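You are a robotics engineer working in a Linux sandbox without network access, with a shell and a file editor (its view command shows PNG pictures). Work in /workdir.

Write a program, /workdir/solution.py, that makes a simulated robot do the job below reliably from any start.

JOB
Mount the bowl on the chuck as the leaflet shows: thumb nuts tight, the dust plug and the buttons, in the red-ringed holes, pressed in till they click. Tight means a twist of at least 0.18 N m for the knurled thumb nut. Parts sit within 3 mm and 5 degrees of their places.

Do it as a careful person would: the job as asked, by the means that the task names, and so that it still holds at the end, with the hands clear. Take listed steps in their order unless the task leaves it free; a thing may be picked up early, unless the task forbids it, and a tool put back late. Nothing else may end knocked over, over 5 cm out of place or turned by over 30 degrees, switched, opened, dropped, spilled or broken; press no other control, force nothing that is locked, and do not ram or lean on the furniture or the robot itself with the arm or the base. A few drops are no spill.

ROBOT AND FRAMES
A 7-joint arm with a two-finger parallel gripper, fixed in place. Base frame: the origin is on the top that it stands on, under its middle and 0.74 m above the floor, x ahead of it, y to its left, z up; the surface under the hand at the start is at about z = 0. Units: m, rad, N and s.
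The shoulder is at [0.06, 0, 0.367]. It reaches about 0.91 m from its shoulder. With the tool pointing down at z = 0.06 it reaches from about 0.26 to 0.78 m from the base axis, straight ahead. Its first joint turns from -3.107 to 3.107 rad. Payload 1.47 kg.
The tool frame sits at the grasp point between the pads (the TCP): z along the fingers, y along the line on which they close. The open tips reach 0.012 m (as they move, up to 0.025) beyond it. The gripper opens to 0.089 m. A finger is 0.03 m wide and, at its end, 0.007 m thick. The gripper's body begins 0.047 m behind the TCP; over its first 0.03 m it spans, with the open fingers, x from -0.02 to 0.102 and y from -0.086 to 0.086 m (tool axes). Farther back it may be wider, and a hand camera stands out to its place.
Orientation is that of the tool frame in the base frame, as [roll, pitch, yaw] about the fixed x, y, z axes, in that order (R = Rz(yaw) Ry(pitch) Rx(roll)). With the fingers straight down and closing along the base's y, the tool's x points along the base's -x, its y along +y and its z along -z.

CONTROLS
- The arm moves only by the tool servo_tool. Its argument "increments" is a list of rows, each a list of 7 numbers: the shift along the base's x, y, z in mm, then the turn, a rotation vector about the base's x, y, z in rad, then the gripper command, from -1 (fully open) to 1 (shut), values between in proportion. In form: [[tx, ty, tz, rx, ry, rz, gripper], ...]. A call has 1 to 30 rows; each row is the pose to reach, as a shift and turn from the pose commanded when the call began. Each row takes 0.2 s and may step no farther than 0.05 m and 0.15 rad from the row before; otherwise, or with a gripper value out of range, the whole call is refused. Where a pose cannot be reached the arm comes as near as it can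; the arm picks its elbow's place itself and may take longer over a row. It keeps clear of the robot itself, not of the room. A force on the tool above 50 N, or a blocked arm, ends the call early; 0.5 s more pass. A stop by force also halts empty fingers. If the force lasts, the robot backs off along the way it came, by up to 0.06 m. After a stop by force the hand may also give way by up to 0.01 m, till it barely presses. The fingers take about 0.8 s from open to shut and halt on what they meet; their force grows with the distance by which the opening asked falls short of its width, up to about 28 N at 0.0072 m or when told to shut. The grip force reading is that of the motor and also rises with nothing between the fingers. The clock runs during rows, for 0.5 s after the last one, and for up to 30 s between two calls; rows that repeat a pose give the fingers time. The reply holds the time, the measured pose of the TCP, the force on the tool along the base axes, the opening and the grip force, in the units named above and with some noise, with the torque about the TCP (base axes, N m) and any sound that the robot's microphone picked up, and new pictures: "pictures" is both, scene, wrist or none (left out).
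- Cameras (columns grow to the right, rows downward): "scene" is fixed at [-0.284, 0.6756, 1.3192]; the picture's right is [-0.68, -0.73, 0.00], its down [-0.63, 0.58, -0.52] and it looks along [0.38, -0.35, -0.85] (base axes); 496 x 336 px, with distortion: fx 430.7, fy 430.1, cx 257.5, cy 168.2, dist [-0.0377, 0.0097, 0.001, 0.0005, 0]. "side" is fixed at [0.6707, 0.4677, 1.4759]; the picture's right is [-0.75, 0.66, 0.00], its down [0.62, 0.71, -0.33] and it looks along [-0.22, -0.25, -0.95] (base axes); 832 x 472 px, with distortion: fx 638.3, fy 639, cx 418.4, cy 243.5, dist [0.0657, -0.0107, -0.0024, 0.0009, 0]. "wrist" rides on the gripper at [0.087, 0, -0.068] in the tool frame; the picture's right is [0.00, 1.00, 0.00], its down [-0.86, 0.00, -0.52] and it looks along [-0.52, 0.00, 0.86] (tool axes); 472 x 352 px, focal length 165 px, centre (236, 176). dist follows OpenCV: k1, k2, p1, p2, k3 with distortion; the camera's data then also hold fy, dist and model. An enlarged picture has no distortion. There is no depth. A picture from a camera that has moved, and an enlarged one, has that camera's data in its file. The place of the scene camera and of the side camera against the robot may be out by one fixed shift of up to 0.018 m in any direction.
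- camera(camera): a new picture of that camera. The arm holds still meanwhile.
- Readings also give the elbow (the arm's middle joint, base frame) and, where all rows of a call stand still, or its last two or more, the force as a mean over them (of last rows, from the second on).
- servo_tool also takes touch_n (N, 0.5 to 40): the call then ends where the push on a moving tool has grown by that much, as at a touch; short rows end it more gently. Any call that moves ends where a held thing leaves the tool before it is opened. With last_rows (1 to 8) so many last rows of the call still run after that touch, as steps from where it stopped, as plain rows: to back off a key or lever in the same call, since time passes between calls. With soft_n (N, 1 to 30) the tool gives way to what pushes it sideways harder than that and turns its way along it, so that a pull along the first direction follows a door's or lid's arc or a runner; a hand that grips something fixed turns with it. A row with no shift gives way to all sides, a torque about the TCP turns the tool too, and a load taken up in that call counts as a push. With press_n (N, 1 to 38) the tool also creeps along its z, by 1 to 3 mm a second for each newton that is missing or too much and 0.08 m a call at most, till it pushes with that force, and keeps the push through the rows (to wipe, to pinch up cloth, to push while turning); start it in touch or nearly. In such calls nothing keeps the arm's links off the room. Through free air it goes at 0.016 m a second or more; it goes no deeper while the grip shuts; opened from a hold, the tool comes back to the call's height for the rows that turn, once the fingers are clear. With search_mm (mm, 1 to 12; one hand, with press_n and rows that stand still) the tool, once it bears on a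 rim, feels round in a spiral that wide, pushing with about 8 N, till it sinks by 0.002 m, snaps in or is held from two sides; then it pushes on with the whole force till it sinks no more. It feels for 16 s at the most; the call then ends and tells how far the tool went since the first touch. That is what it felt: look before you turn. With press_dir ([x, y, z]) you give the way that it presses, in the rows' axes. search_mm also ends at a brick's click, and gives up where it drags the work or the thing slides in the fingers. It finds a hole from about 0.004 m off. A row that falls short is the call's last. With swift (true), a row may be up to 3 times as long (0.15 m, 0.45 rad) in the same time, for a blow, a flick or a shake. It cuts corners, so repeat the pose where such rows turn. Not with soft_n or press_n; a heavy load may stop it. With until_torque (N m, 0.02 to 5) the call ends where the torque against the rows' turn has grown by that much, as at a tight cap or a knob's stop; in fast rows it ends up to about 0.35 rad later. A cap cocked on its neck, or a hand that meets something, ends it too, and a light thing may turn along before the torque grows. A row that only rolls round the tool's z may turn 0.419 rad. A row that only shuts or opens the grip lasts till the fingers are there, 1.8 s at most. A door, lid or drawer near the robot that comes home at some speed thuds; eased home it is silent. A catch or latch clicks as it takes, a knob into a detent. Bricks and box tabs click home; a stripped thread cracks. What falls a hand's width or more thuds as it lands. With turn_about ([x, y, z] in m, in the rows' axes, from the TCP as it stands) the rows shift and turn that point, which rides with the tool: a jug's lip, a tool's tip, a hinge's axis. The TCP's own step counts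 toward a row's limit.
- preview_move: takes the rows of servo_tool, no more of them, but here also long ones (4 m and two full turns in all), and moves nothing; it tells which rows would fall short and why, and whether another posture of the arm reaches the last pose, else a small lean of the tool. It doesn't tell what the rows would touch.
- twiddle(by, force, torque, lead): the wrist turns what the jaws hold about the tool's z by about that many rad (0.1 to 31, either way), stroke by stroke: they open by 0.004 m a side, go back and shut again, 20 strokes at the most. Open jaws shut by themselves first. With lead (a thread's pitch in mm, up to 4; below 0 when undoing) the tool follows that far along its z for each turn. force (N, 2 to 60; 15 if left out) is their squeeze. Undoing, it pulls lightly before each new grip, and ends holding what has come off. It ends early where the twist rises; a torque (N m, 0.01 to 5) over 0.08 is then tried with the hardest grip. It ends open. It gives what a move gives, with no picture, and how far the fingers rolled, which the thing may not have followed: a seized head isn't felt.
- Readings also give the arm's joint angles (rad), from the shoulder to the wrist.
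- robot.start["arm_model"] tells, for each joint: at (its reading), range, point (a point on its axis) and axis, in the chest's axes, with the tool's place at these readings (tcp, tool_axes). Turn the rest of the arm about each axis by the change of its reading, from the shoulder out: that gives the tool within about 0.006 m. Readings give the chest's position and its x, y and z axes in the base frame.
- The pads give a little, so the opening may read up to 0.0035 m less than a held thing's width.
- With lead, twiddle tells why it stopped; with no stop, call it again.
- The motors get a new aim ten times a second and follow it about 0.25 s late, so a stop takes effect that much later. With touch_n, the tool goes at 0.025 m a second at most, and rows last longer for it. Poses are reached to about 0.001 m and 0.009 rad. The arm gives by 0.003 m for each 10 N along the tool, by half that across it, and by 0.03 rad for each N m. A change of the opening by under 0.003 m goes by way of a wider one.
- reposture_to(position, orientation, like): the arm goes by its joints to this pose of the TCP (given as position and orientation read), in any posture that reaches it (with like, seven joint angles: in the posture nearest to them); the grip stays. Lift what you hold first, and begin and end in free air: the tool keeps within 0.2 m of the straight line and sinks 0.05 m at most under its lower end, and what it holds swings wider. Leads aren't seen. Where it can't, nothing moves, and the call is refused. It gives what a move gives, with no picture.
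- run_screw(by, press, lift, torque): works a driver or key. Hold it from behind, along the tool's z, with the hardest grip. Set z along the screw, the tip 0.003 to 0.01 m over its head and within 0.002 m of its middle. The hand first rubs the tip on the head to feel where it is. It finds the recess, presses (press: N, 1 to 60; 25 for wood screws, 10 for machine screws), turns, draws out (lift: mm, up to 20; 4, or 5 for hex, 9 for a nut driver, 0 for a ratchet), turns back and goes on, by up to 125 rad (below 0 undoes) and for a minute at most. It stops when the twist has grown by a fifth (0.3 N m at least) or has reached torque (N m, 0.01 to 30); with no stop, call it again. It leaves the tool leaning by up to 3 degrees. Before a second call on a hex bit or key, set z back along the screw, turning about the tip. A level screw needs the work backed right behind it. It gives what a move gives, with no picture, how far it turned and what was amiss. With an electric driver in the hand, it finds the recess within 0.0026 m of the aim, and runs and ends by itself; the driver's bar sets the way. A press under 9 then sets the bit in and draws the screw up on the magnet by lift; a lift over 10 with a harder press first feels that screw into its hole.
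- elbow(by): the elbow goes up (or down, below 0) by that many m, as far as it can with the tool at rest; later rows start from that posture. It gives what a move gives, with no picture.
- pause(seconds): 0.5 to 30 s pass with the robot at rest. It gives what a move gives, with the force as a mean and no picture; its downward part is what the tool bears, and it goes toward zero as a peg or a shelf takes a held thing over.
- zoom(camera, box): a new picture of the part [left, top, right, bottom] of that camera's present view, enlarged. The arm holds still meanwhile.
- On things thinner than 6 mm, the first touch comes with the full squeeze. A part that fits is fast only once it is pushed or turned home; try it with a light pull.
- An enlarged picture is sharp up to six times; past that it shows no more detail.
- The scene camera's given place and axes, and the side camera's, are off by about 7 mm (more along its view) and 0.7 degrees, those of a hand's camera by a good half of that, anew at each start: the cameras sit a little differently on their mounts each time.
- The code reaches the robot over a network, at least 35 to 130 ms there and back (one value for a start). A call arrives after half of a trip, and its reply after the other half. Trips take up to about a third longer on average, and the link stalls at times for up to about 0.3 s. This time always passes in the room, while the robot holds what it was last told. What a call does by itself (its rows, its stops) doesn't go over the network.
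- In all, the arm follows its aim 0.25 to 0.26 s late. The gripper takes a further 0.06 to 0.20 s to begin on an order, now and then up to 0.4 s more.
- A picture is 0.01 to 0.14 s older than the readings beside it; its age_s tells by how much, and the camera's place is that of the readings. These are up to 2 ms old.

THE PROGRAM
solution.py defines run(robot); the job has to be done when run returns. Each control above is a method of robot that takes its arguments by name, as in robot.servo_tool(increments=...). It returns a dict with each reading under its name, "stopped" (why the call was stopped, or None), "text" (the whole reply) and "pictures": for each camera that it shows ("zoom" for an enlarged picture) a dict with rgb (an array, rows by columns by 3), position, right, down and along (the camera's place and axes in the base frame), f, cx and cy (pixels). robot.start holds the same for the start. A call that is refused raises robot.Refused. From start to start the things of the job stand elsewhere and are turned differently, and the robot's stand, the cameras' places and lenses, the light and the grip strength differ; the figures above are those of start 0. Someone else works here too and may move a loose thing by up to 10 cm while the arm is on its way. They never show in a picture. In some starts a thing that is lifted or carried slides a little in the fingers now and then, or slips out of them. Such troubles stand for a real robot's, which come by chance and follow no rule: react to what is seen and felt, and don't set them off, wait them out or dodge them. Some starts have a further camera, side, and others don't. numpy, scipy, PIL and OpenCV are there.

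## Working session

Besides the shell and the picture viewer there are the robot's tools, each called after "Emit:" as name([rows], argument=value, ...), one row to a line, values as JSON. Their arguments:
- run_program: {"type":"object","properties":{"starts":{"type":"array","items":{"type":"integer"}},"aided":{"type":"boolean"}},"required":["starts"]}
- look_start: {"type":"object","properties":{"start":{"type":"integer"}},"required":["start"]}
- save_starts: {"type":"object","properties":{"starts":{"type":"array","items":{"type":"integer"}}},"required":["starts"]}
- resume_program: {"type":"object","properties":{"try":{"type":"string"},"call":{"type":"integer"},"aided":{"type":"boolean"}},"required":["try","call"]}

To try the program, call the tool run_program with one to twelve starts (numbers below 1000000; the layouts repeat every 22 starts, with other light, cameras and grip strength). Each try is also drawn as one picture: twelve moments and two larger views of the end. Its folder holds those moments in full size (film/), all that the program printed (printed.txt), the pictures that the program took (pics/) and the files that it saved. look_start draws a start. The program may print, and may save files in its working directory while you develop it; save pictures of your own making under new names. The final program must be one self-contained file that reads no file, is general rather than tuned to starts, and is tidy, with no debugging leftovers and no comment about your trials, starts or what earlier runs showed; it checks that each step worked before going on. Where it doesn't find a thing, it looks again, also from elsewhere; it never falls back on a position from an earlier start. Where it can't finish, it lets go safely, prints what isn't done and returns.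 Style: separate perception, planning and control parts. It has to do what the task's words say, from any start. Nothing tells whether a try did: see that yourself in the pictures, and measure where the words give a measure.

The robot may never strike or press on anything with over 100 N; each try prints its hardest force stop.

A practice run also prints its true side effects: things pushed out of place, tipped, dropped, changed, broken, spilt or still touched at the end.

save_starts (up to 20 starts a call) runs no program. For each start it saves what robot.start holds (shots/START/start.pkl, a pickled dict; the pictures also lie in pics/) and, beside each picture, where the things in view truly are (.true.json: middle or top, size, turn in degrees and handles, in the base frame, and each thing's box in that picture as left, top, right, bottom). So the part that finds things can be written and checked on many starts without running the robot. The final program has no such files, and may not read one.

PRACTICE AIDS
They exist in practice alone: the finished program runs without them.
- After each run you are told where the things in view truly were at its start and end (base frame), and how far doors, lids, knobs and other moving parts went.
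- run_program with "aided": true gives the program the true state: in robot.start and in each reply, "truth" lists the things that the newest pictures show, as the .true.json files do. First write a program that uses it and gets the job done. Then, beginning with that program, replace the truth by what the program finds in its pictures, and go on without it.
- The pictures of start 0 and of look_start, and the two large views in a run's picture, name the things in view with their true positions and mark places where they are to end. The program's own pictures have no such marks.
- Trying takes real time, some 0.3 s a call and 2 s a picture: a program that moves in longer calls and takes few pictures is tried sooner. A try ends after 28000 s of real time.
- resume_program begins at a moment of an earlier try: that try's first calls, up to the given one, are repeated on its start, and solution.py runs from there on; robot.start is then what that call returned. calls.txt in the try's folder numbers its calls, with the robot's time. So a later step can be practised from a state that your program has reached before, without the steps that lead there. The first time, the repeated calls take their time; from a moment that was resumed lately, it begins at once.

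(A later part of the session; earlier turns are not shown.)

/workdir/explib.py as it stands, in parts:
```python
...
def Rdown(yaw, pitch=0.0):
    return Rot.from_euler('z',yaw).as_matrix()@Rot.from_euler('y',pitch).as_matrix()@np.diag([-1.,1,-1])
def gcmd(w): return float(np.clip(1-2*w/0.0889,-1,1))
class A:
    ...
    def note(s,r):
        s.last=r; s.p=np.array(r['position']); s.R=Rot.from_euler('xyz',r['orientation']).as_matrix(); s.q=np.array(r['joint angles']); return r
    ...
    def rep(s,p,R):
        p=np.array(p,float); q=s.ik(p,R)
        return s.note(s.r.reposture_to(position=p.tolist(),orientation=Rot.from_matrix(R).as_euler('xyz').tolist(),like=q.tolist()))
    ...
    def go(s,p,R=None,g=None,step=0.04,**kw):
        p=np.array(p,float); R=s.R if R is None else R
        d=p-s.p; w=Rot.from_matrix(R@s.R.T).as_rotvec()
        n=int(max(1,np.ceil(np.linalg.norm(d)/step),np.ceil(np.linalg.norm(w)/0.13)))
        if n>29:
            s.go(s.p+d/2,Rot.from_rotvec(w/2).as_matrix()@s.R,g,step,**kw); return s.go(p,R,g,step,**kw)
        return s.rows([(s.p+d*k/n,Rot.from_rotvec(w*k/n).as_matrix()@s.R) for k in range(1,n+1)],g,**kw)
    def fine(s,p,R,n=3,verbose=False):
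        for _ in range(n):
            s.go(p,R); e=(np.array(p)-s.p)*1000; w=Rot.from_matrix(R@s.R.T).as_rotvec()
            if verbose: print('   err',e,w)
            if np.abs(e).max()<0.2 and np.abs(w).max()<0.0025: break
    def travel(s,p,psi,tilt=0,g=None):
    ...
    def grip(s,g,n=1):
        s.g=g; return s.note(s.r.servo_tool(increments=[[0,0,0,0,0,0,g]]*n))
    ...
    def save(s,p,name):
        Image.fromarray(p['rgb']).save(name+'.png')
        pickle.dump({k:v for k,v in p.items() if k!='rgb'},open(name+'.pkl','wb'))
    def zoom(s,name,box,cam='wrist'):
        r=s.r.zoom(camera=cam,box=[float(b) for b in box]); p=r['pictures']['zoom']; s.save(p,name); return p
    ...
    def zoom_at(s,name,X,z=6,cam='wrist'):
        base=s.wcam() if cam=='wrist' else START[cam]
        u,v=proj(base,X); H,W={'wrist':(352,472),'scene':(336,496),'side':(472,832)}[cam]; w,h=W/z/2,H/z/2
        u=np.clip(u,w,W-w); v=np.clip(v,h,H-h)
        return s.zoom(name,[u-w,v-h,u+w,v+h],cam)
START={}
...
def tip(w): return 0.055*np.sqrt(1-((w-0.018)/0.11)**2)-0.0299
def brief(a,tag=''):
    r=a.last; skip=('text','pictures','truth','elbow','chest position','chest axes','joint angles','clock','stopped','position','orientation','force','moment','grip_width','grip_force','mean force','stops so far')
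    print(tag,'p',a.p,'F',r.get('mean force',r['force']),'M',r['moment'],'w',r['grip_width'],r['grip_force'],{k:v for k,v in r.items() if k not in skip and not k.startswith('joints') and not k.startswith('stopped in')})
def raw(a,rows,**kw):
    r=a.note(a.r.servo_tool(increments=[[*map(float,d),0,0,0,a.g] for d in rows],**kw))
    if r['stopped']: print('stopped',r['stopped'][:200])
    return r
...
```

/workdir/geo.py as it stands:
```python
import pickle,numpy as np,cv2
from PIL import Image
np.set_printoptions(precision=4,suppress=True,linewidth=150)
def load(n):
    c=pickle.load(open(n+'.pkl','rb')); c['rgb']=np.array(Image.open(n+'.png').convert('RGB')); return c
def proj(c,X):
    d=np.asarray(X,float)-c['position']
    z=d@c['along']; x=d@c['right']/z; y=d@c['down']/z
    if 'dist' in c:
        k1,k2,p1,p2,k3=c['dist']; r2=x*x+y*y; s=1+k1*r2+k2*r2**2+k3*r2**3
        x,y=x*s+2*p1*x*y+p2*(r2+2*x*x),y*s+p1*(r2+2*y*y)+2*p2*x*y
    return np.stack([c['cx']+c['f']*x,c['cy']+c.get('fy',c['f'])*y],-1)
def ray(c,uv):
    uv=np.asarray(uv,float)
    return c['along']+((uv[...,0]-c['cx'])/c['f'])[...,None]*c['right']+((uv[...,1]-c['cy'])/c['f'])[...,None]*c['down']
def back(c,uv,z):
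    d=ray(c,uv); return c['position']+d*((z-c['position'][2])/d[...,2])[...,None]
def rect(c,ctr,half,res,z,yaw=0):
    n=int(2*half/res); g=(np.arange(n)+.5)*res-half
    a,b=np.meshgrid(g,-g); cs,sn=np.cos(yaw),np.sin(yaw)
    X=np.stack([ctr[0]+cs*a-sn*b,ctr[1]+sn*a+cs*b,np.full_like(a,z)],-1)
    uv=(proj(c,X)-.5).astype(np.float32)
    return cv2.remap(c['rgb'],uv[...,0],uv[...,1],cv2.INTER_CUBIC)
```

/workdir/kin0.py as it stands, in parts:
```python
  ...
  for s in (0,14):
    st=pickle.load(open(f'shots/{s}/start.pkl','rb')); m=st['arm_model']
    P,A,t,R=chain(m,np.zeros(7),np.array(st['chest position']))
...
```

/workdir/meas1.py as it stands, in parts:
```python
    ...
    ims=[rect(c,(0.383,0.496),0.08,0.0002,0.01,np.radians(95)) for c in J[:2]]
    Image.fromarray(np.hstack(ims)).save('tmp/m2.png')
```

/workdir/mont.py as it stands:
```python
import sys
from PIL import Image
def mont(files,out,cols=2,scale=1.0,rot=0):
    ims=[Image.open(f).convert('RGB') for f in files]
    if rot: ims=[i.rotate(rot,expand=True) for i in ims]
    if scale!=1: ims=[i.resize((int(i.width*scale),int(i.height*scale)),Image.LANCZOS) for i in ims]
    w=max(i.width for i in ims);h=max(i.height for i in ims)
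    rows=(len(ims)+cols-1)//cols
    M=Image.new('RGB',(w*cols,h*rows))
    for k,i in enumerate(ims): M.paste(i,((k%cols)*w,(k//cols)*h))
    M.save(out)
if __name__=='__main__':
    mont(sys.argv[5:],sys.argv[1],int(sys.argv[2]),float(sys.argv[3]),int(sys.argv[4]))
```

```bash
cd /workdir; d=runs/010_start0; python3 mont.py tmp/m.png 3 1 180 $d/jaw_on.png $d/nut_{held,touch}.png; tail -16 $d/calls.txt; head -5 $d/printed.txt
```

```text
81 105.8 s servo_tool
82 106.8 s servo_tool
83 108.5 s servo_tool
84 109.9 s servo_tool
85 110.7 s servo_tool
86 111.6 s servo_tool
87 112.4 s servo_tool
88 113.7 s servo_tool
89 115.1 s servo_tool
90 115.2 s zoom
91 116.2 s servo_tool
92 118.1 s servo_tool
93 118.9 s servo_tool
94 119.8 s servo_tool
95 122.2 s servo_tool
96 122.4 s zoom
4.2 p [0.287  0.0697 0.1192] F [0.82, 0.39, -1.67] M [-0.01, -0.04, -0.04] w 0.0301 27.3 {}
3.5 p [0.2868 0.0697 0.1185] F [0.21, 0.22, -2.17] M [0.0, -0.06, -0.02] w 0.0301 27.7 {}
2.0 p [0.2869 0.0703 0.117 ] F [1.97, -1.19, -1.34] M [-0.04, -0.17, -0.05] w 0.0301 27.8 {}
0.7 p [0.2868 0.0697 0.1157] F [2.33, 0.68, -1.71] M [0.01, -0.13, 0.03] w 0.0301 28.0 {}
-0.3 p [0.2871 0.0699 0.1147] F [3.21, -1.61, -0.92] M [-0.01, -0.1, -0.02] w 0.0301 28.2 {}
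```

View /workdir/tmp/m.png

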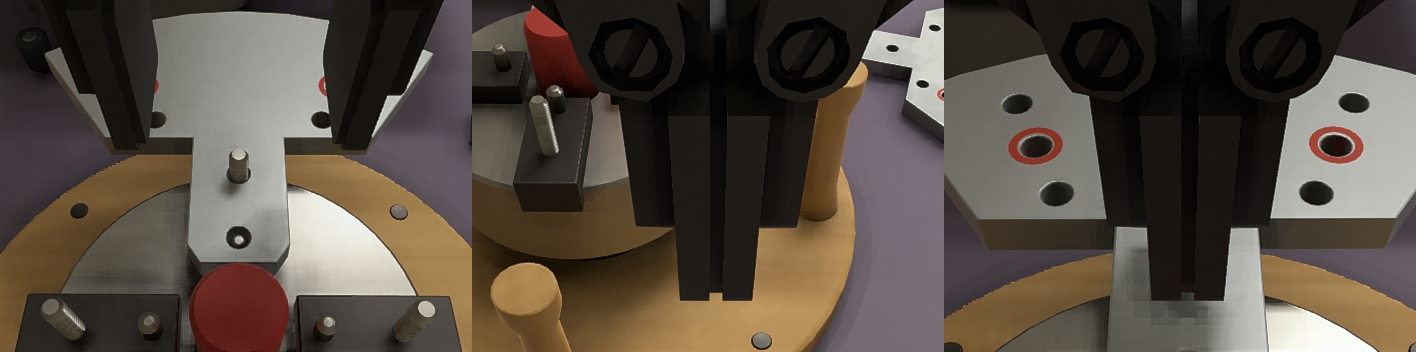

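```bash
cd /workdir; cat > exp1.py <<'EOF'
def run(robot):
    a=A(robot,1)
    C=np.array([0.330,0.070,0]); psi=np.pi
    X=np.array([0.478,0.127,0]); off=a.p[2]
    a.go(a.p+[0,0,0.02],step=0.004); brief(a,'slow')
    if a.last['grip_width']<0.02:
        a.grip(gcmd(0.06)); a.go(X+[0.07,0,0.12]); a.zoom_at('lost',X,4); return
    a.go(X+[0,0,0.18],step=0.02); a.zoom_at('nut_held',a.p-[0,0,0.015],4)
    G=C+[-0.046,0,0]
    a.travel(G+[0,0,0.18],psi)
    a.fine(G+[0,0,off+0.115],Rdown(psi))
    a.go(G+[0,0,off+0.098],step=0.002,touch_n=3); brief(a,'touch %.4f'%(a.p[2]-off))
    a.zoom_at('nut_touch',a.p-[0,0,0.015],4)
    for k in range(4):
        r=a.note(robot.twiddle(by=31,lead=1.0,torque=0.25)); print(r['text'][-500:]); brief(a,'tw %.4f'%(a.p[2]-off))
        a.zoom_at('nut_tw%d'%k,a.p-[0,0,0.015],4)
EOF
cat explib.py exp1.py > solution.py
```

```text
(no output)
```

Emit:
resume_program(try="010_start0", call=88)

```text
start 0: the program ran to its end; ended at 313 s after 17 calls; force stops 0; side effects: none; picture: runs/011_start0/film.png
truly, at the start (base frame, m): bowl jaw middle [0.204, 0.254, 0.005], turned -17.0 degrees; bowl jaw middle [0.185, 0.52, 0.005], turned 105.0 degrees; bowl jaw middle [0.435, 0.308, 0.005], turned 25.0 degrees; bowl jaw middle [0.383, 0.496, 0.005], turned 95.0 degrees; upturned cherry bowl middle [0.497, -0.313, 0.035], turned -35.0 degrees; red dust plug middle [-0.014, -0.23, 0.02], turned 70.0 degrees; knurled thumb nut middle [0.478, 0.127, 0.009], turned -75.0 degrees; rubber button middle [0.337, -0.069, 0.015], turned -163.0 degrees; rubber button middle [0.506, 0.011, 0.015], turned -42.0 degrees; knurled thumb nut middle [0.53, 0.07, 0.009], turned -31.0 degrees; rubber button middle [0.205,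 -0.433, 0.015], turned 33.0 degrees; knurled thumb nut middle [0.491, -0.064, 0.009], turned -159.0 degrees; rubber button middle [0.145, -0.051, 0.015], turned 46.0 degrees; rubber button middle [0.407, -0.122, 0.015], turned -85.0 degrees; knurled thumb nut middle [0.557, 0.006, 0.009], turned 42.0 degrees; rubber button middle [0.159, -0.22, 0.015], turned -168.0 degrees
truly, at the end (base frame, m): bowl jaw middle [0.204, 0.254, 0.005], turned -17.0 degrees; bowl jaw middle [0.185, 0.52, 0.005], turned 105.0 degrees; bowl jaw middle [0.261, 0.07, 0.093], turned 90.0 degrees; bowl jaw middle [0.383, 0.496, 0.005], turned 95.0 degrees; upturned cherry bowl middle [0.497, -0.313, 0.035], turned -35.0 degrees; red dust plug middle [0.33, 0.07, 0.088], turned -156.0 degrees; knurled thumb nut middle [0.284, 0.07, 0.107], turned -155.0 degrees; rubber button middle [0.337, -0.069, 0.015], turned -163.0 degrees; rubber button middle [0.506, 0.011, 0.015], turned -42.0 degrees; knurled thumb nut middle [0.53, 0.07, 0.009], turned -31.0 degrees; rubber button middle [0.165, -0.381, 0.015], turned -69.0 degrees; rubber button middle [0.205, -0.433, 0.015], turned 33.0 degrees; knurled thumb nut middle [0.491, -0.064, 0.009], turned -159.0 degrees; rubber button middle [0.407, -0.122, 0.015], turned -85.0 degrees; knurled thumb nut middle [0.557, 0.006, 0.009], turned 42.0 degrees; rubber button middle [0.159, -0.22, 0.015], turned -168.0 degrees
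l got
touch 0.1071 p [0.2847 0.0696 0.1362] F [0.1, 0.5, -0.9] M [0.03, -0.02, -0.01] w 0.0259 28.2 {}
clock: 184.5
position: [0.2839, 0.0697, 0.1333]
orientation: [-3.138, 0.014, -1.052]
force: [-0.2, -0.1, -0.1]
mean force: [0.16, 0.17, -0.26]
moment: [-0.03, 0.03, 0.02]
grip_width: 0.0384
grip_force: 0.1
joint angles: [-0.009, -0.377, 0.426, 3.061, 0.387, 0.456, 1.089]
elbow: [-0.0022, 0.023, 0.6584]
chest position: [0.0, 0.0001, 0.3668]
chest axes: [[1.0, 0.0, 0.0], [0.0, 1.0, 0.0], [0.0, 0.0, 1.0]]
fingers rolled: 16.755
strokes: 6
tw 0.1042 p [0.2839 0.0697 0.1333] F [0.16, 0.17, -0.26] M [-0.03, 0.03, 0.02] w 0.0384 0.1 {'fingers rolled': 16.755, 'strokes': 6}
clock: 245.0
position: [0.284, 0.0702, 0.1306]
orientation: [-3.135, 0.003, -2.107]
force: [-0.4, -0.1, -0.1]
mean force: [0.2, -0.16, -0.1]
moment: [0.01, 0.0, 0.0]
grip_width: 0.0384
grip_force: 0.0
joint angles: [-0.152, -0.393, 0.639, 3.058, 0.538, 0.454, 2.066]
elbow: [-0.0071, 0.0418, 0.6545]
chest position: [0.0, 0.0001, 0.3668]
chest axes: [[1.0, 0.0, 0.0], [0.0, 1.0, 0.0], [0.0, 0.0, 1.0]]
fingers rolled: 16.755
strokes: 6
tw 0.1015 p [0.284  0.0702 0.1306] F [0.2, -0.16, -0.1] M [0.01, 0.0, 0.0] w 0.0384 0.0 {'fingers rolled': 16.755, 'strokes': 6}
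clock: 288.7
position: [0.2837, 0.0703, 0.1302]
orientation: [-3.136, -0.017, -0.825]
force: [-0.9, -0.1, 0.0]
mean force: [-0.01, -0.02, -0.17]
moment: [0.01, 0.02, 0.0]
grip_width: 0.0384
grip_force: 0.0
joint angles: [0.049, -0.363, 0.374, 3.079, 0.297, 0.407, 0.955]
elbow: [0.0013, 0.0118, 0.6574]
chest position: [0.0, 0.0001, 0.3668]
chest axes: [[1.0, 0.0, 0.0], [0.0, 1.0, 0.0], [0.0, 0.0, 1.0]]
fingers rolled: 5.253
strokes: 5
stopped: the twist at the wrist rose to the torque asked for
tw 0.1011 p [0.2837 0.0703 0.1302] F [-0.01, -0.02, -0.17] M [0.01, 0.02, 0.0] w 0.0384 0.0 {'fingers rolled': 5.253, 'strokes': 5}
clock: 312.9
position: [0.284, 0.0704, 0.1304]
orientation: [3.127, 0.009, 1.074]
force: [-0.4, -0.6, 0.5]
mean force: [0.0, 0.04, -0.03]
moment: [-0.01, 0.0, -0.04]
grip_width: 0.0399
grip_force: 0.0
joint angles: [0.332, -0.344, -0.031, 3.077, -0.066, 0.405, -0.71]
elbow: [0.0138, -0.0188, 0.6617]
chest position: [0.0, 0.0001, 0.3668]
chest axes: [[1.0, 0.0, 0.0], [0.0, 1.0, 0.0], [0.0, 0.0, 1.0]]
fingers rolled: 1.117
strokes: 3
stopped: the twist at the wrist rose to the torque asked for
tw 0.1013 p [0.284  0.0704 0.1304] F [0.0, 0.04, -0.03] M [-0.01, 0.0, -0.04] w 0.0399 0.0 {'fingers rolled': 1.117, 'strokes': 3}
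```

```bash
cd /workdir; tail -1 runs/011_start0/calls.txt; cat > exp1.py <<'EOF'
def run(robot):
    a=A(robot,gcmd(0.0399))
    C=np.array([0.330,0.070,0]); psi=np.pi
    a.go(a.p+[0,0,0.06])
    for i,(X,ang,err) in enumerate([((0.407,-0.122,0),np.pi+np.pi/8,0),((0.506,0.011,0),np.pi-np.pi/8,0.002)]):
        X=np.array(X)
        a.travel(X+[0,0,0.18],psi,g=gcmd(0.04))
        a.go(X+[0,0,0.07]); a.zoom_at('b%d_pre0'%i,X+[0,0,.015],6)
        a.fine(X+[0,0,0.014+tip(.019)],Rdown(psi)); off=a.p[2]
        a.zoom_at('b%d_pre'%i,X+[0,0,.015],4)
        a.grip(1); brief(a,'but')
        a.go(a.p+[0,0,0.02],step=0.004)
        a.go(X+[0,0,0.18],step=0.02); a.zoom_at('b%d_held'%i,a.p-[0,0,0.025],4)
        G=C+0.0895*np.array([np.cos(ang),np.sin(ang),0])+[err,0,0]
        a.travel(G+[0,0,0.18],psi)
        a.fine(G+[0,0,off+0.103],Rdown(psi)); brief(a,'over'); print(G,a.q)
        a.zoom_at('b%d_over'%i,a.p-[0,0,0.025],4)
        a.go(G+[0,0,off+0.085],step=0.002,touch_n=5); brief(a,'touch %.4f'%(a.p[2]-off))
        if i==0:
            for k in range(8):
                raw(a,[[0,0,-1.2]]*3); brief(a,'%.4f'%(a.p[2]-off))
                if a.last['force'][2]>15: break
        else:
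            r=raw(a,[[0,0,0]]*4,press_n=12,search_mm=4); brief(a,'search %.4f'%(a.p[2]-off)); print(r['text'][-400:])
        a.grip(gcmd(0.03)); brief(a,'open')
        a.go(a.p+[0,0,0.035]); a.zoom_at('b%d_in'%i,G+[0,0,.108],5)
        a.go(G+[0,0,0.19])
    X=np.array([0.497,-0.313,0])
    a.travel(X+[0,0,0.19],psi,g=gcmd(0.075))
    a.fine(X+[0,0,0.059+tip(.05)],Rdown(psi)); a.grip(1); brief(a,'bowl')
    a.go(a.p+[0,0,0.02],step=0.004); raw(a,[[0,0,0]]*4); brief(a,'lift')
    a.zoom_at('bowl_held',a.p-[0,0,0.025],1.5)
    a.zoom_at('bowl_side',a.p-[0,0,0.025],6,'scene')
EOF
cat explib.py exp1.py > solution.py
```

```text
105 313.1 s zoom
```

Emit:
resume_program(try="011_start0", call=105)

```text
start 0: the program crashed; ended at 386 s after 60 calls; force stops 0; side effects: bj bowl is still touched; picture: runs/012_start0/film.png
truly, at the start (base frame, m): bowl jaw middle [0.204, 0.254, 0.005], turned -17.0 degrees; bowl jaw middle [0.185, 0.52, 0.005], turned 105.0 degrees; bowl jaw middle [0.435, 0.308, 0.005], turned 25.0 degrees; bowl jaw middle [0.383, 0.496, 0.005], turned 95.0 degrees; upturned cherry bowl middle [0.497, -0.313, 0.035], turned -35.0 degrees; red dust plug middle [-0.014, -0.23, 0.02], turned 70.0 degrees; knurled thumb nut middle [0.478, 0.127, 0.009], turned -75.0 degrees; rubber button middle [0.337, -0.069, 0.015], turned -163.0 degrees; rubber button middle [0.506, 0.011, 0.015], turned -42.0 degrees; knurled thumb nut middle [0.53, 0.07, 0.009], turned -31.0 degrees; rubber button middle [0.205, -0.433, 0.015], turned 33.0 degrees; knurled thumb nut middle [0.491, -0.064, 0.009], turned -159.0 degrees; rubber button middle [0.145, -0.051, 0.015], turned 46.0 degrees; rubber button middle [0.407, -0.122, 0.015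], turned -85.0 degrees; knurled thumb nut middle [0.557, 0.006, 0.009], turned 42.0 degrees; rubber button middle [0.159, -0.22, 0.015], turned -168.0 degrees
truly, at the end (base frame, m): bowl jaw middle [0.204, 0.254, 0.005], turned -17.0 degrees; bowl jaw middle [0.185, 0.52, 0.005], turned 105.0 degrees; bowl jaw middle [0.261, 0.07, 0.093], turned 90.0 degrees; bowl jaw middle [0.383, 0.496, 0.005], turned 95.0 degrees; upturned cherry bowl middle [0.497, -0.315, 0.054], turned -35.0 degrees; red dust plug middle [0.33, 0.07, 0.088], turned -156.0 degrees; knurled thumb nut middle [0.284, 0.07, 0.107], turned -155.0 degrees; rubber button middle [0.337, -0.069, 0.015], turned -163.0 degrees; rubber button middle [0.248, 0.104, 0.104], turned -42.0 degrees; knurled thumb nut middle [0.53, 0.07, 0.009], turned -31.0 degrees; rubber button middle [0.165, -0.381, 0.015], turned -69.0 degrees; rubber button middle [0.205, -0.433, 0.015], turned 33.0 degrees; knurled thumb nut middle [0.491, -0.064, 0.009], turned -159.0 degrees; rubber button middle [0.145, -0.051, 0.015], turned 46.0 degrees; rubber button middle [0.246, 0.036, 0.112], turned -81.0 degrees; knurled thumb nut middle [0.557, 0.006, 0.009], turned 42.0 degrees
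28.5 {}
0.1378 p [0.2492 0.0361 0.177 ] F [-0.26, 0.34, -0.11] M [0.02, -0.01, 0.0] w 0.018 27.7 {}
0.1377 p [0.2491 0.0361 0.1769] F [0.3, 0.04, -0.11] M [0.0, 0.0, 0.01] w 0.018 28.0 {}
0.1377 p [0.249  0.0361 0.1769] F [0.18, -0.27, 0.03] M [0.01, 0.02, -0.01] w 0.018 28.3 {}
0.1377 p [0.249  0.0361 0.1769] F [0.53, -0.45, -0.29] M [-0.03, 0.04, 0.01] w 0.018 27.7 {}
open p [0.249  0.0361 0.1769] F [0.2, 0.03, -0.21] M [-0.02, 0.01, 0.01] w 0.0299 0.1 {}
but p [0.5061 0.0113 0.0392] F [0.25, 0.01, 0.08] M [0.0, 0.03, 0.01] w 0.0184 28.1 {}
over p [0.249  0.1029 0.142 ] F [-0.8, -0.1, 0.6] M [0.02, -0.02, 0.01] w 0.0184 27.6 {}
[0.2493 0.1043 0.    ] [ 0.14  -0.555  0.559  3.115  0.541  0.574  0.162]
stopped stopped in row 5: the force on the tool changed by as much as was asked; the commanded pose now lies on the row's line, as far along as the tool got
touch 0.0969 p [0.2493 0.1031 0.1361] F [0.4, -0.4, -0.5] M [-0.01, 0.01, 0.01] w 0.0184 27.9 {}
stopped stopped in row 4: it sank and bears again, or is held from two sides; the commanded pose is now the measured one
search 0.0890 p [0.2483 0.1032 0.1282] F [-1.44, 1.28, 7.32] M [0.01, -0.06, 0.0] w 0.0184 27.8 {'the tool went since the first touch': [-0.0009, 0.0005, -0.0075], 'heard': 'snap'}
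0.489, 0.45, 0.197]
elbow: [-0.0267, 0.0079, 0.6519]
joints allow a turn about the tool's z of: [0.0, -4.363]
the tool went since the first touch: [-0.0009, 0.0005, -0.0075]
chest position: [0.0, 0.0001, 0.3668]
chest axes: [[1.0, 0.0, 0.0], [0.0, 1.0, 0.0], [0.0, 0.0, 1.0]]
heard: snap
stopped in row 4: it sank and bears again, or is held from two sides; the commanded pose is now the measured one
open p [0.2482 0.1032 0.1282] F [0.11, 0.1, -0.2] M [-0.01, 0.0, 0.0] w 0.0299 0.0 {}
bowl p [ 0.4977 -0.3132  0.0818] F [-0.4, 0.13, 1.18] M [-0.12, 0.01, 0.02] w 0.0497 28.1 {}
lift p [ 0.4972 -0.3146  0.1012] F [0.02, 0.29, -1.55] M [-0.02, -0.02, 0.03] w 0.0497 27.3 {}
Traceback (most recent call last):
  File "solution.py", line 123, in run
    a.zoom_at('bowl_side',a.p-[0,0,0.025],6,'scene')
    ~~~~~~~~~^^^^^^^^^^^^^^^^^^^^^^^^^^^^^^^^^^^^^^^
  File "solution.py", line 74, in zoom_at
    base=s.wcam() if cam=='wrist' else START[cam]
                                       ~~~~~^^^^^
KeyError: 'scene'
```

```bash
cd /workdir; d=runs/012_start0; python3 mont.py tmp/m.png 4 1 180 $d/b0_{pre0,pre,held,over,in}.png $d/b1_{over,in}.png $d/bowl_held.png; head -12 $d/printed.txt | cut -c1-200
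```

```text
but p [ 0.4067 -0.1218  0.0394] F [-0.03, -0.11, 0.05] M [0.0, 0.03, 0.02] w 0.018 27.5 {}
over p [0.2482 0.0354 0.1793] F [0.5, 0.0, 0.1] M [-0.01, -0.01, 0.0] w 0.018 27.4 {'out of reach, approached as far as the arm can': "row 1 (row 1: the arm would meet the robot's body; short by 0.037
[0.2473 0.0357 0.    ] [-0.063 -0.913  0.394  3.161  0.403  0.897 -0.073]
touch 0.1388 p [0.2483 0.0354 0.178 ] F [0.7, -0.4, 0.3] M [-0.02, -0.02, 0.0] w 0.018 27.9 {'out of reach, approached as far as the arm can': "row 2 (row 2: the arm would meet the robot's body; short
0.1389 p [0.2484 0.0355 0.1781] F [0.08, 0.02, -0.21] M [-0.03, 0.0, 0.02] w 0.018 27.4 {}
0.1389 p [0.2484 0.0354 0.1781] F [0.0, -0.37, -0.32] M [0.04, 0.0, -0.01] w 0.018 28.5 {}
0.1389 p [0.2484 0.0354 0.1781] F [0.04, 0.35, 0.24] M [0.02, -0.01, 0.0] w 0.018 28.2 {}
0.1389 p [0.2484 0.0354 0.1781] F [0.09, 0.01, -0.42] M [-0.01, 0.0, 0.01] w 0.018 28.5 {}
0.1378 p [0.2492 0.0361 0.177 ] F [-0.26, 0.34, -0.11] M [0.02, -0.01, 0.0] w 0.018 27.7 {}
0.1377 p [0.2491 0.0361 0.1769] F [0.3, 0.04, -0.11] M [0.0, 0.0, 0.01] w 0.018 28.0 {}
0.1377 p [0.249  0.0361 0.1769] F [0.18, -0.27, 0.03] M [0.01, 0.02, -0.01] w 0.018 28.3 {}
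0.1377 p [0.249  0.0361 0.1769] F [0.53, -0.45, -0.29] M [-0.03, 0.04, 0.01] w 0.018 27.7 {}
```

View /workdir/tmp/m.png

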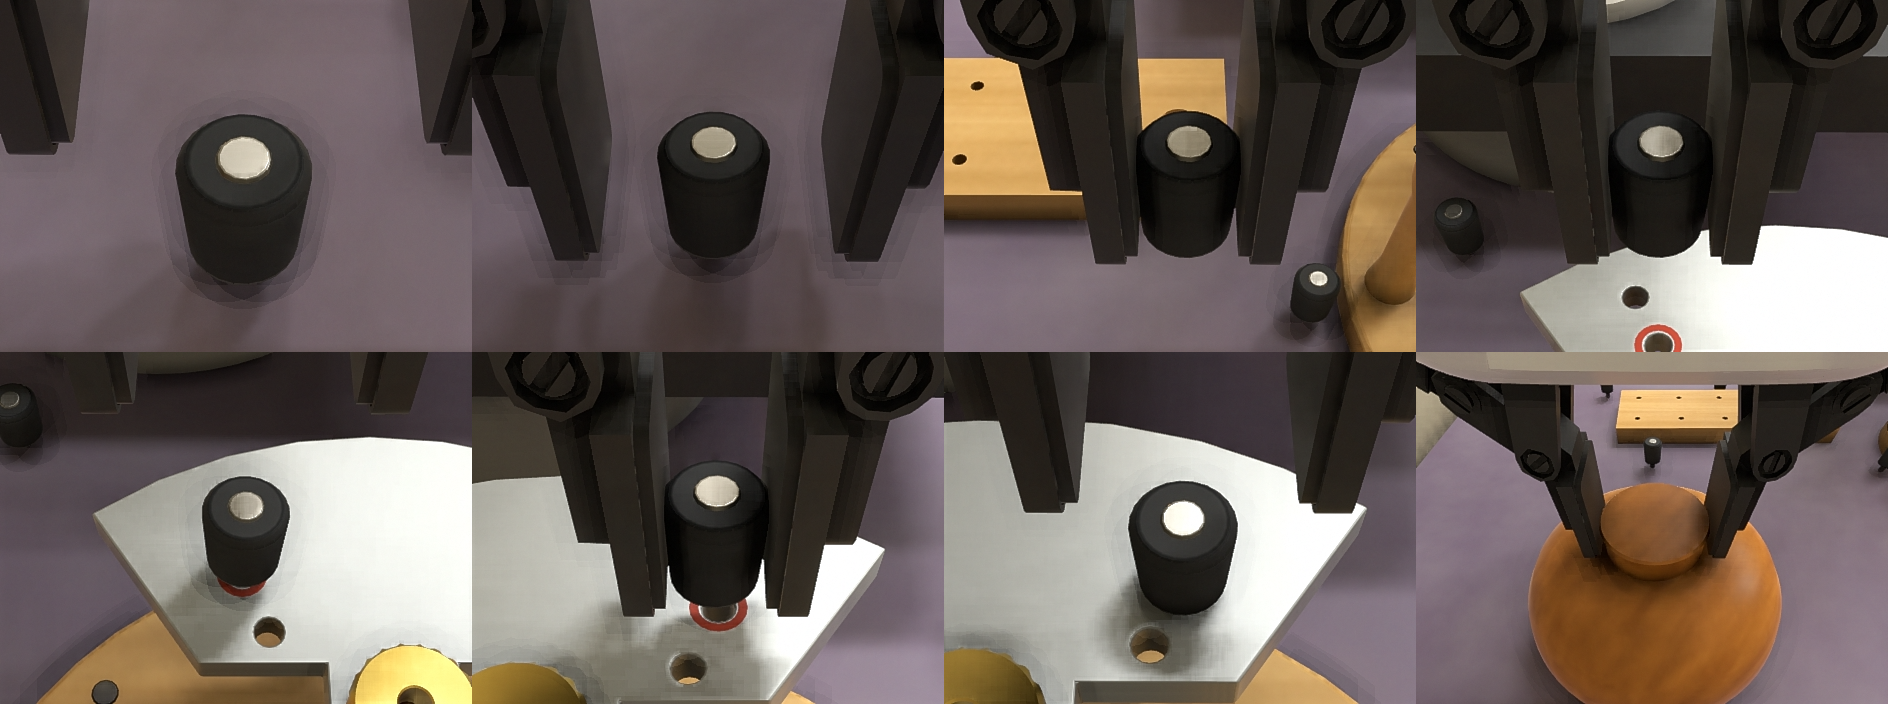

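```bash
cd /workdir; cat > exp1.py <<'EOF'
def run(robot):
    a=A(robot); START.update(robot.start['pictures'])
    def pose(az,r=0.42,z=0.32): return np.array([.06+r*np.cos(az),r*np.sin(az),z])
    az0=np.arctan2(a.p[1],a.p[0]-.06)
    a.rep(pose(az0,0.38,0.36),Rdown(az0+np.pi/2)); print(a.q,a.last['clock'])
    for k,az in enumerate(np.radians([-115,-85,-55,-25,5,35,65,90])):
        r=a.travel(pose(az),az+np.pi/2,0.15 if k<7 else -0.1)
        print(k,a.q,np.linalg.norm(a.p-pose(az)).round(4))
        a.zoom('s%dL'%k,[0,0,280,209]); a.zoom('s%dR'%k,[192,0,472,209])
EOF
cat explib.py exp1.py > solution.py
```

```text
(no output)
```

Emit:
run_program(starts=[10,6])

```text
start 10: the program ran to its end; ended at 27 s after 26 calls; force stops 0; side effects: none; picture: runs/013_start10/film.png
truly, at the start (base frame, m): bowl jaw middle [0.009, 0.29, 0.005], turned 91.0 degrees; bowl jaw middle [-0.239, 0.184, 0.005], turned -49.0 degrees; bowl jaw middle [0.001, 0.48, 0.005], turned 84.0 degrees; bowl jaw middle [-0.238, 0.437, 0.005], turned 54.0 degrees; upturned cherry bowl middle [0.532, 0.506, 0.035], turned 179.0 degrees; red dust plug middle [0.427, 0.059, 0.02], turned 57.0 degrees; knurled thumb nut middle [0.38, 0.409, 0.009], turned 80.0 degrees; rubber button middle [0.488, 0.087, 0.015], turned -162.0 degrees; rubber button middle [0.353, 0.452, 0.015], turned -163.0 degrees; knurled thumb nut middle [0.285, 0.53, 0.009], turned 161.0 degrees; rubber button middle [0.598, 0.155, 0.015], turned -55.0 degrees; rubber button middle [0.39, 0.308, 0.015], turned -110.0 degrees; knurled thumb nut middle [0.348, 0.611, 0.009], turned 128.0 degrees; rubber button middle [0.5, 0.352, 0.015], turned -48.0 degrees; rubber button middle [0.334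, 0.527, 0.015], turned -11.0 degrees; knurled thumb nut middle [0.319, 0.467, 0.009], turned -76.0 degrees
truly, at the end (base frame, m): bowl jaw middle [0.009, 0.29, 0.005], turned 91.0 degrees; bowl jaw middle [-0.239, 0.184, 0.005], turned -49.0 degrees; bowl jaw middle [0.001, 0.48, 0.005], turned 84.0 degrees; bowl jaw middle [-0.238, 0.437, 0.005], turned 54.0 degrees; upturned cherry bowl middle [0.532, 0.506, 0.035], turned 179.0 degrees; red dust plug middle [0.427, 0.059, 0.02], turned 57.0 degrees; knurled thumb nut middle [0.38, 0.409, 0.009], turned 80.0 degrees; rubber button middle [0.488, 0.087, 0.015], turned -162.0 degrees; rubber button middle [0.353, 0.452, 0.015], turned -163.0 degrees; knurled thumb nut middle [0.285, 0.53, 0.009], turned 161.0 degrees; rubber button middle [0.598, 0.155, 0.015], turned -55.0 degrees; knurled thumb nut middle [0.348, 0.611, 0.009], turned 128.0 degrees; rubber button middle [0.5, 0.352, 0.015], turned -48.0 degrees; rubber button middle [0.334, 0.527, 0.015], turned -11.0 degrees; knurled thumb nut middle [0.319, 0.467, 0.009], turned -76.0 degrees; leaflet middle [0.07, 0.673, 0.133], turned -1.0 degrees
[ 0.546 -0.321  0.04   2.271  0.009  1.192  1.564] 5.3
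0 [-0.75  -0.339 -1.089  2.201 -0.482  1.176  1.969] 0.0023
1 [-0.457 -0.237 -0.894  2.218 -0.38   1.127  1.892] 0.0022
2 [-0.22  -0.169 -0.632  2.215 -0.279  1.101  1.82 ] 0.0034
3 [ 0.014 -0.159 -0.36   2.22  -0.234  1.093  1.777] 0.0016
4 [ 0.25  -0.159 -0.084  2.236 -0.185  1.08   1.742] 0.0026
5 [ 0.593 -0.148  0.08   2.225 -0.155  1.082  1.707] 0.0032
6 [ 0.834 -0.154  0.363  2.225 -0.11   1.07   1.681] 0.0028
7 [ 1.018 -0.178  0.48   2.229  0.213  1.087  1.391] 0.0022

start 6: the program ran to its end; ended at 29 s after 26 calls; force stops 4, the hardest at 50 N; side effects: none; picture: runs/013_start6/film.png
truly, at the start (base frame, m): bowl jaw middle [0.158, 0.303, 0.005], turned 38.0 degrees; bowl jaw middle [0.185, 0.538, 0.005], turned -18.0 degrees; bowl jaw middle [0.39, 0.382, 0.005], turned 176.0 degrees; bowl jaw middle [0.381, 0.571, 0.005], turned -55.0 degrees; upturned cherry bowl middle [0.407, -0.17, 0.035], turned -88.0 degrees; red dust plug middle [0.511, 0.261, 0.02], turned -161.0 degrees; knurled thumb nut middle [0.151, 0.033, 0.009], turned -172.0 degrees; rubber button middle [0.074, -0.26, 0.015], turned 128.0 degrees; rubber button middle [0.534, -0.003, 0.015], turned -70.0 degrees; knurled thumb nut middle [0.459, 0.234, 0.009], turned 21.0 degrees; rubber button middle [0.346, -0.028, 0.015], turned -131.0 degrees; rubber button middle [0.311, -0.297, 0.015], turned 89.0 degrees; knurled thumb nut middle [0.417, 0.051, 0.009], turned -71.0 degrees; rubber button middle [0.358, -0.312, 0.015], turned 6.0 degrees; rubber button middle [0.533, -0.183, 0.015], turned -18.0 degrees; knurled thumb nut middle [0.643, 0.022, 0.009], turned -48.0 degrees
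truly, at the end (base frame, m): bowl jaw middle [0.158, 0.303, 0.005], turned 38.0 degrees; bowl jaw middle [0.185, 0.538, 0.005], turned -18.0 degrees; bowl jaw middle [0.39, 0.382, 0.005], turned 176.0 degrees; bowl jaw middle [0.381, 0.571, 0.005], turned -55.0 degrees; upturned cherry bowl middle [0.407, -0.17, 0.035], turned -88.0 degrees; red dust plug middle [0.511, 0.261, 0.02], turned -161.0 degrees; knurled thumb nut middle [0.151, 0.033, 0.009], turned -172.0 degrees; rubber button middle [0.074, -0.26, 0.015], turned 128.0 degrees; rubber button middle [0.534, -0.003, 0.015], turned -70.0 degrees; knurled thumb nut middle [0.459, 0.234, 0.009], turned 21.0 degrees; rubber button middle [0.346, -0.028, 0.015], turned -131.0 degrees; rubber button middle [0.311, -0.297, 0.015], turned 89.0 degrees; knurled thumb nut middle [0.417, 0.051, 0.009], turned -71.0 degrees; rubber button middle [0.358, -0.312, 0.015], turned 6.0 degrees; rubber button middle [0.533, -0.183, 0.015], turned -18.0 degrees; knurled thumb nut middle [0.643, 0.022, 0.009], turned -48.0 degrees
[ 0.096 -0.321 -0.016  2.271 -0.007  1.192  1.578] 5.3
0 [-0.99  -0.239 -0.89   2.215 -0.363  1.129  1.88 ] 0.0009
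stopped stopped in row 5: the force on the tool passed its limit at 50 N (the readings are from after the stop); the commanded pose is now the measured one
1 [-0.857 -0.218 -0.745  2.236 -0.333  1.105  1.861] 0.0995
stopped stopped in row 3: the force on the tool passed its limit at 50 N (the readings are from after the stop); the commanded pose is now the measured one
2 [-0.834 -0.236 -0.714  2.253 -0.335  1.091  1.862] 0.2884
stopped stopped in row 2: the force on the tool passed its limit at 50 N (the readings are from after the stop); the commanded pose is now the measured one
3 [-0.822 -0.225 -0.705  2.243 -0.319  1.11   1.852] 0.473
stopped stopped in row 2: the force on the tool passed its limit at 50 N (the readings are from after the stop); the commanded pose is now the measured one
4 [-0.815 -0.225 -0.695  2.244 -0.318  1.107  1.857] 0.6295
5 [ 0.262 -0.169  0.407  2.236 -0.099  1.066  1.676] 0.0012
6 [ 0.515 -0.183  0.656  2.227 -0.044  1.066  1.614] 0.0018
7 [ 0.737 -0.209  0.74   2.222  0.269  1.1    1.339] 0.0015
```

```bash
cd /workdir; ls runs; d=runs/013_start10; python3 mont.py tmp/m.png 4 0.9 0 $d/s?{L,R}.png
```

```text
002_start1
003_start0
004_start0
005_start0
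006_start0
007_start0
008_start0
009_start0
010_start0
011_start0
012_start0
013_start10
013_start6
```

View /workdir/tmp/m.png

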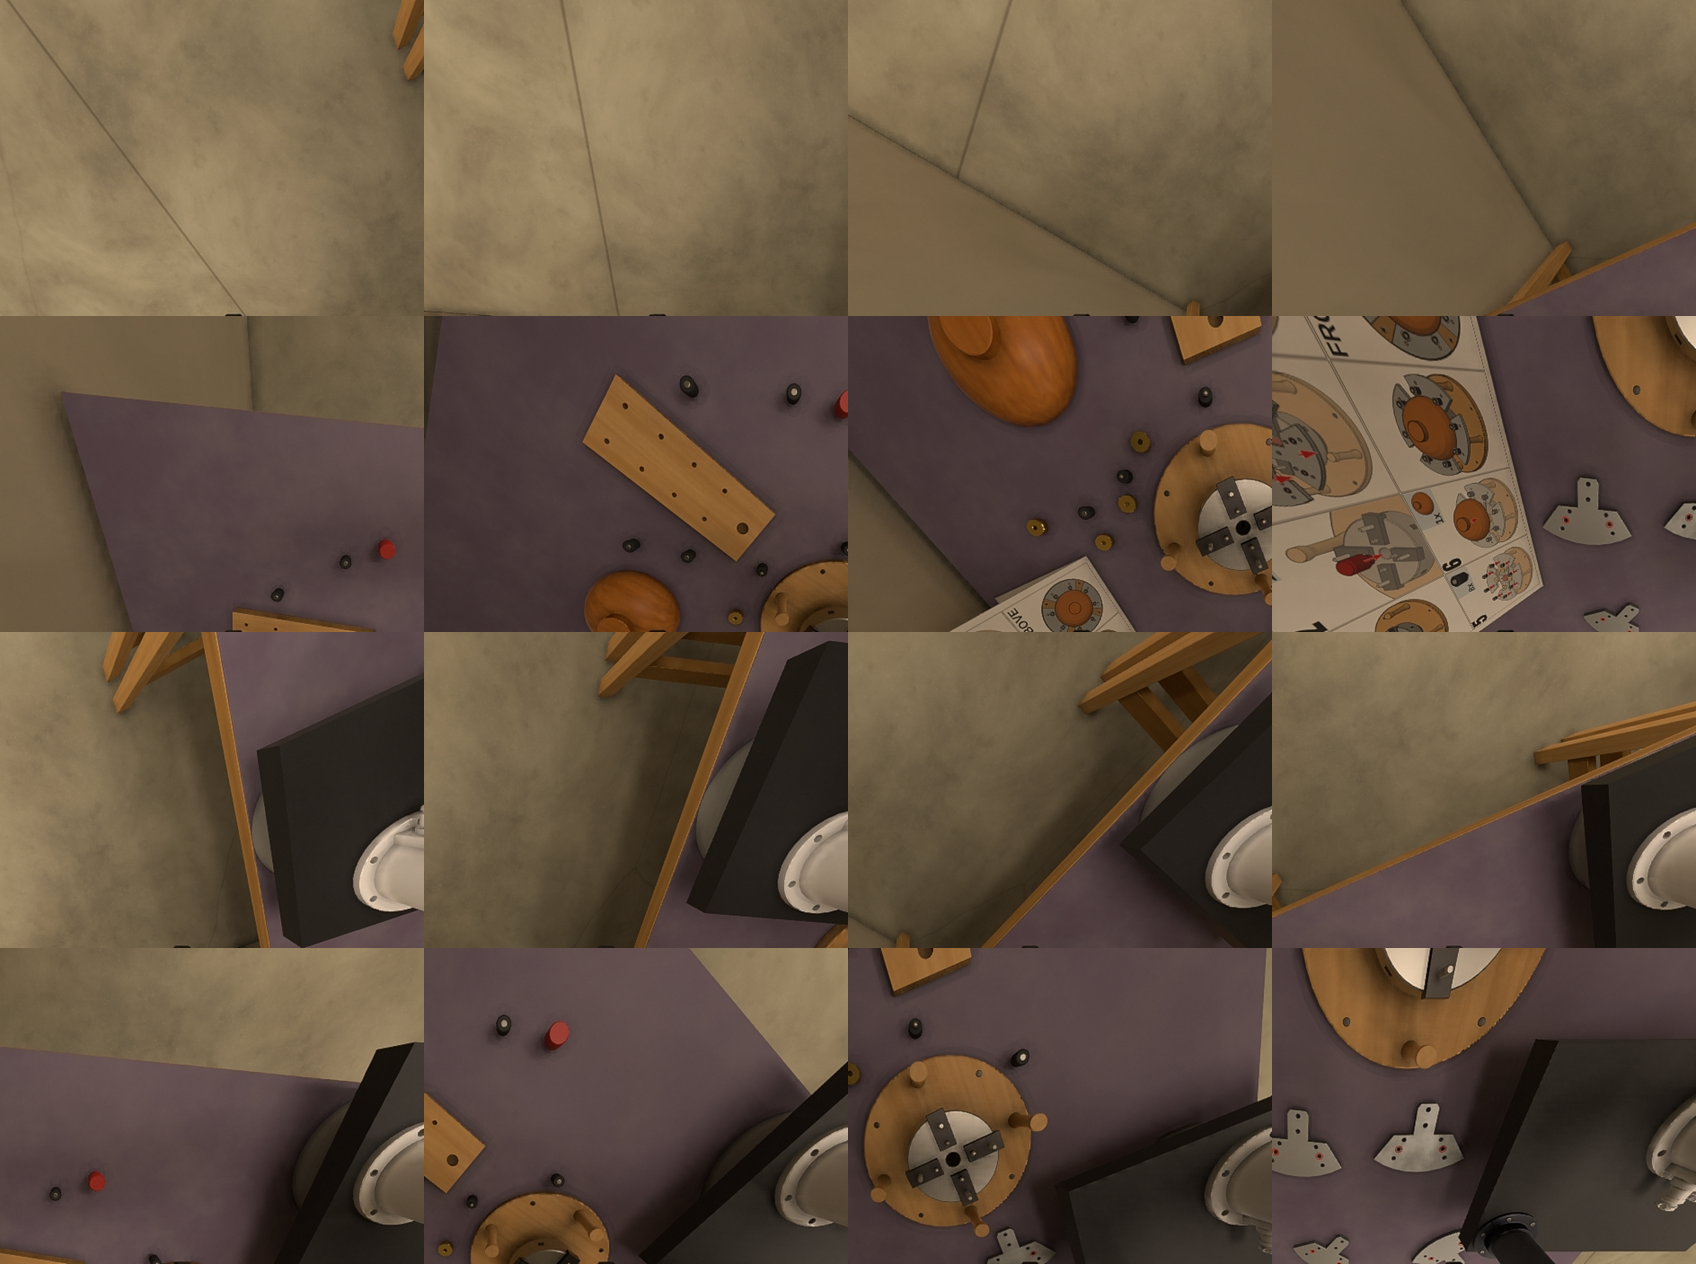

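```bash
cd /workdir; d=runs/013_start6; python3 mont.py tmp/m.png 3 0.8 0 $d/s{0,1}L.png $d/film/0{3,4}* shots/6/pics/000_side.png; ls $d/film; cat > mosaic0.py <<'EOF'
from geo import *
ims=[]
for s in range(20):
    P=pickle.load(open(f'shots/{s}/start.pkl','rb'))['pictures']
    A=[rect(P[k],(0.2,0.05),0.95,0.005,0) for k in ('scene','side')]
    im=np.where((A[1].sum(2)>0)[...,None],A[1],A[0]).copy()
    cv2.circle(im,(int((0.06-0.2+0.95)/0.005),int((0.05+0.95)/0.005)),int(0.5/0.005),(0,255,0),1)
    cv2.putText(im,str(s),(5,20),0,0.7,(255,255,0),2)
    ims.append(im)
Image.fromarray(np.vstack([np.hstack(ims[i:i+5]) for i in range(0,20,5)])).save('tmp/m2.png')
EOF
python3 mosaic0.py
```

```text
00_0s.png
01_5s.png
02_5s.png
03_10s.png
04_10s.png
05_16s.png
06_16s.png
07_23s.png
08_23s.png
09_29s.png
10_29s.png
11_29s.png
```

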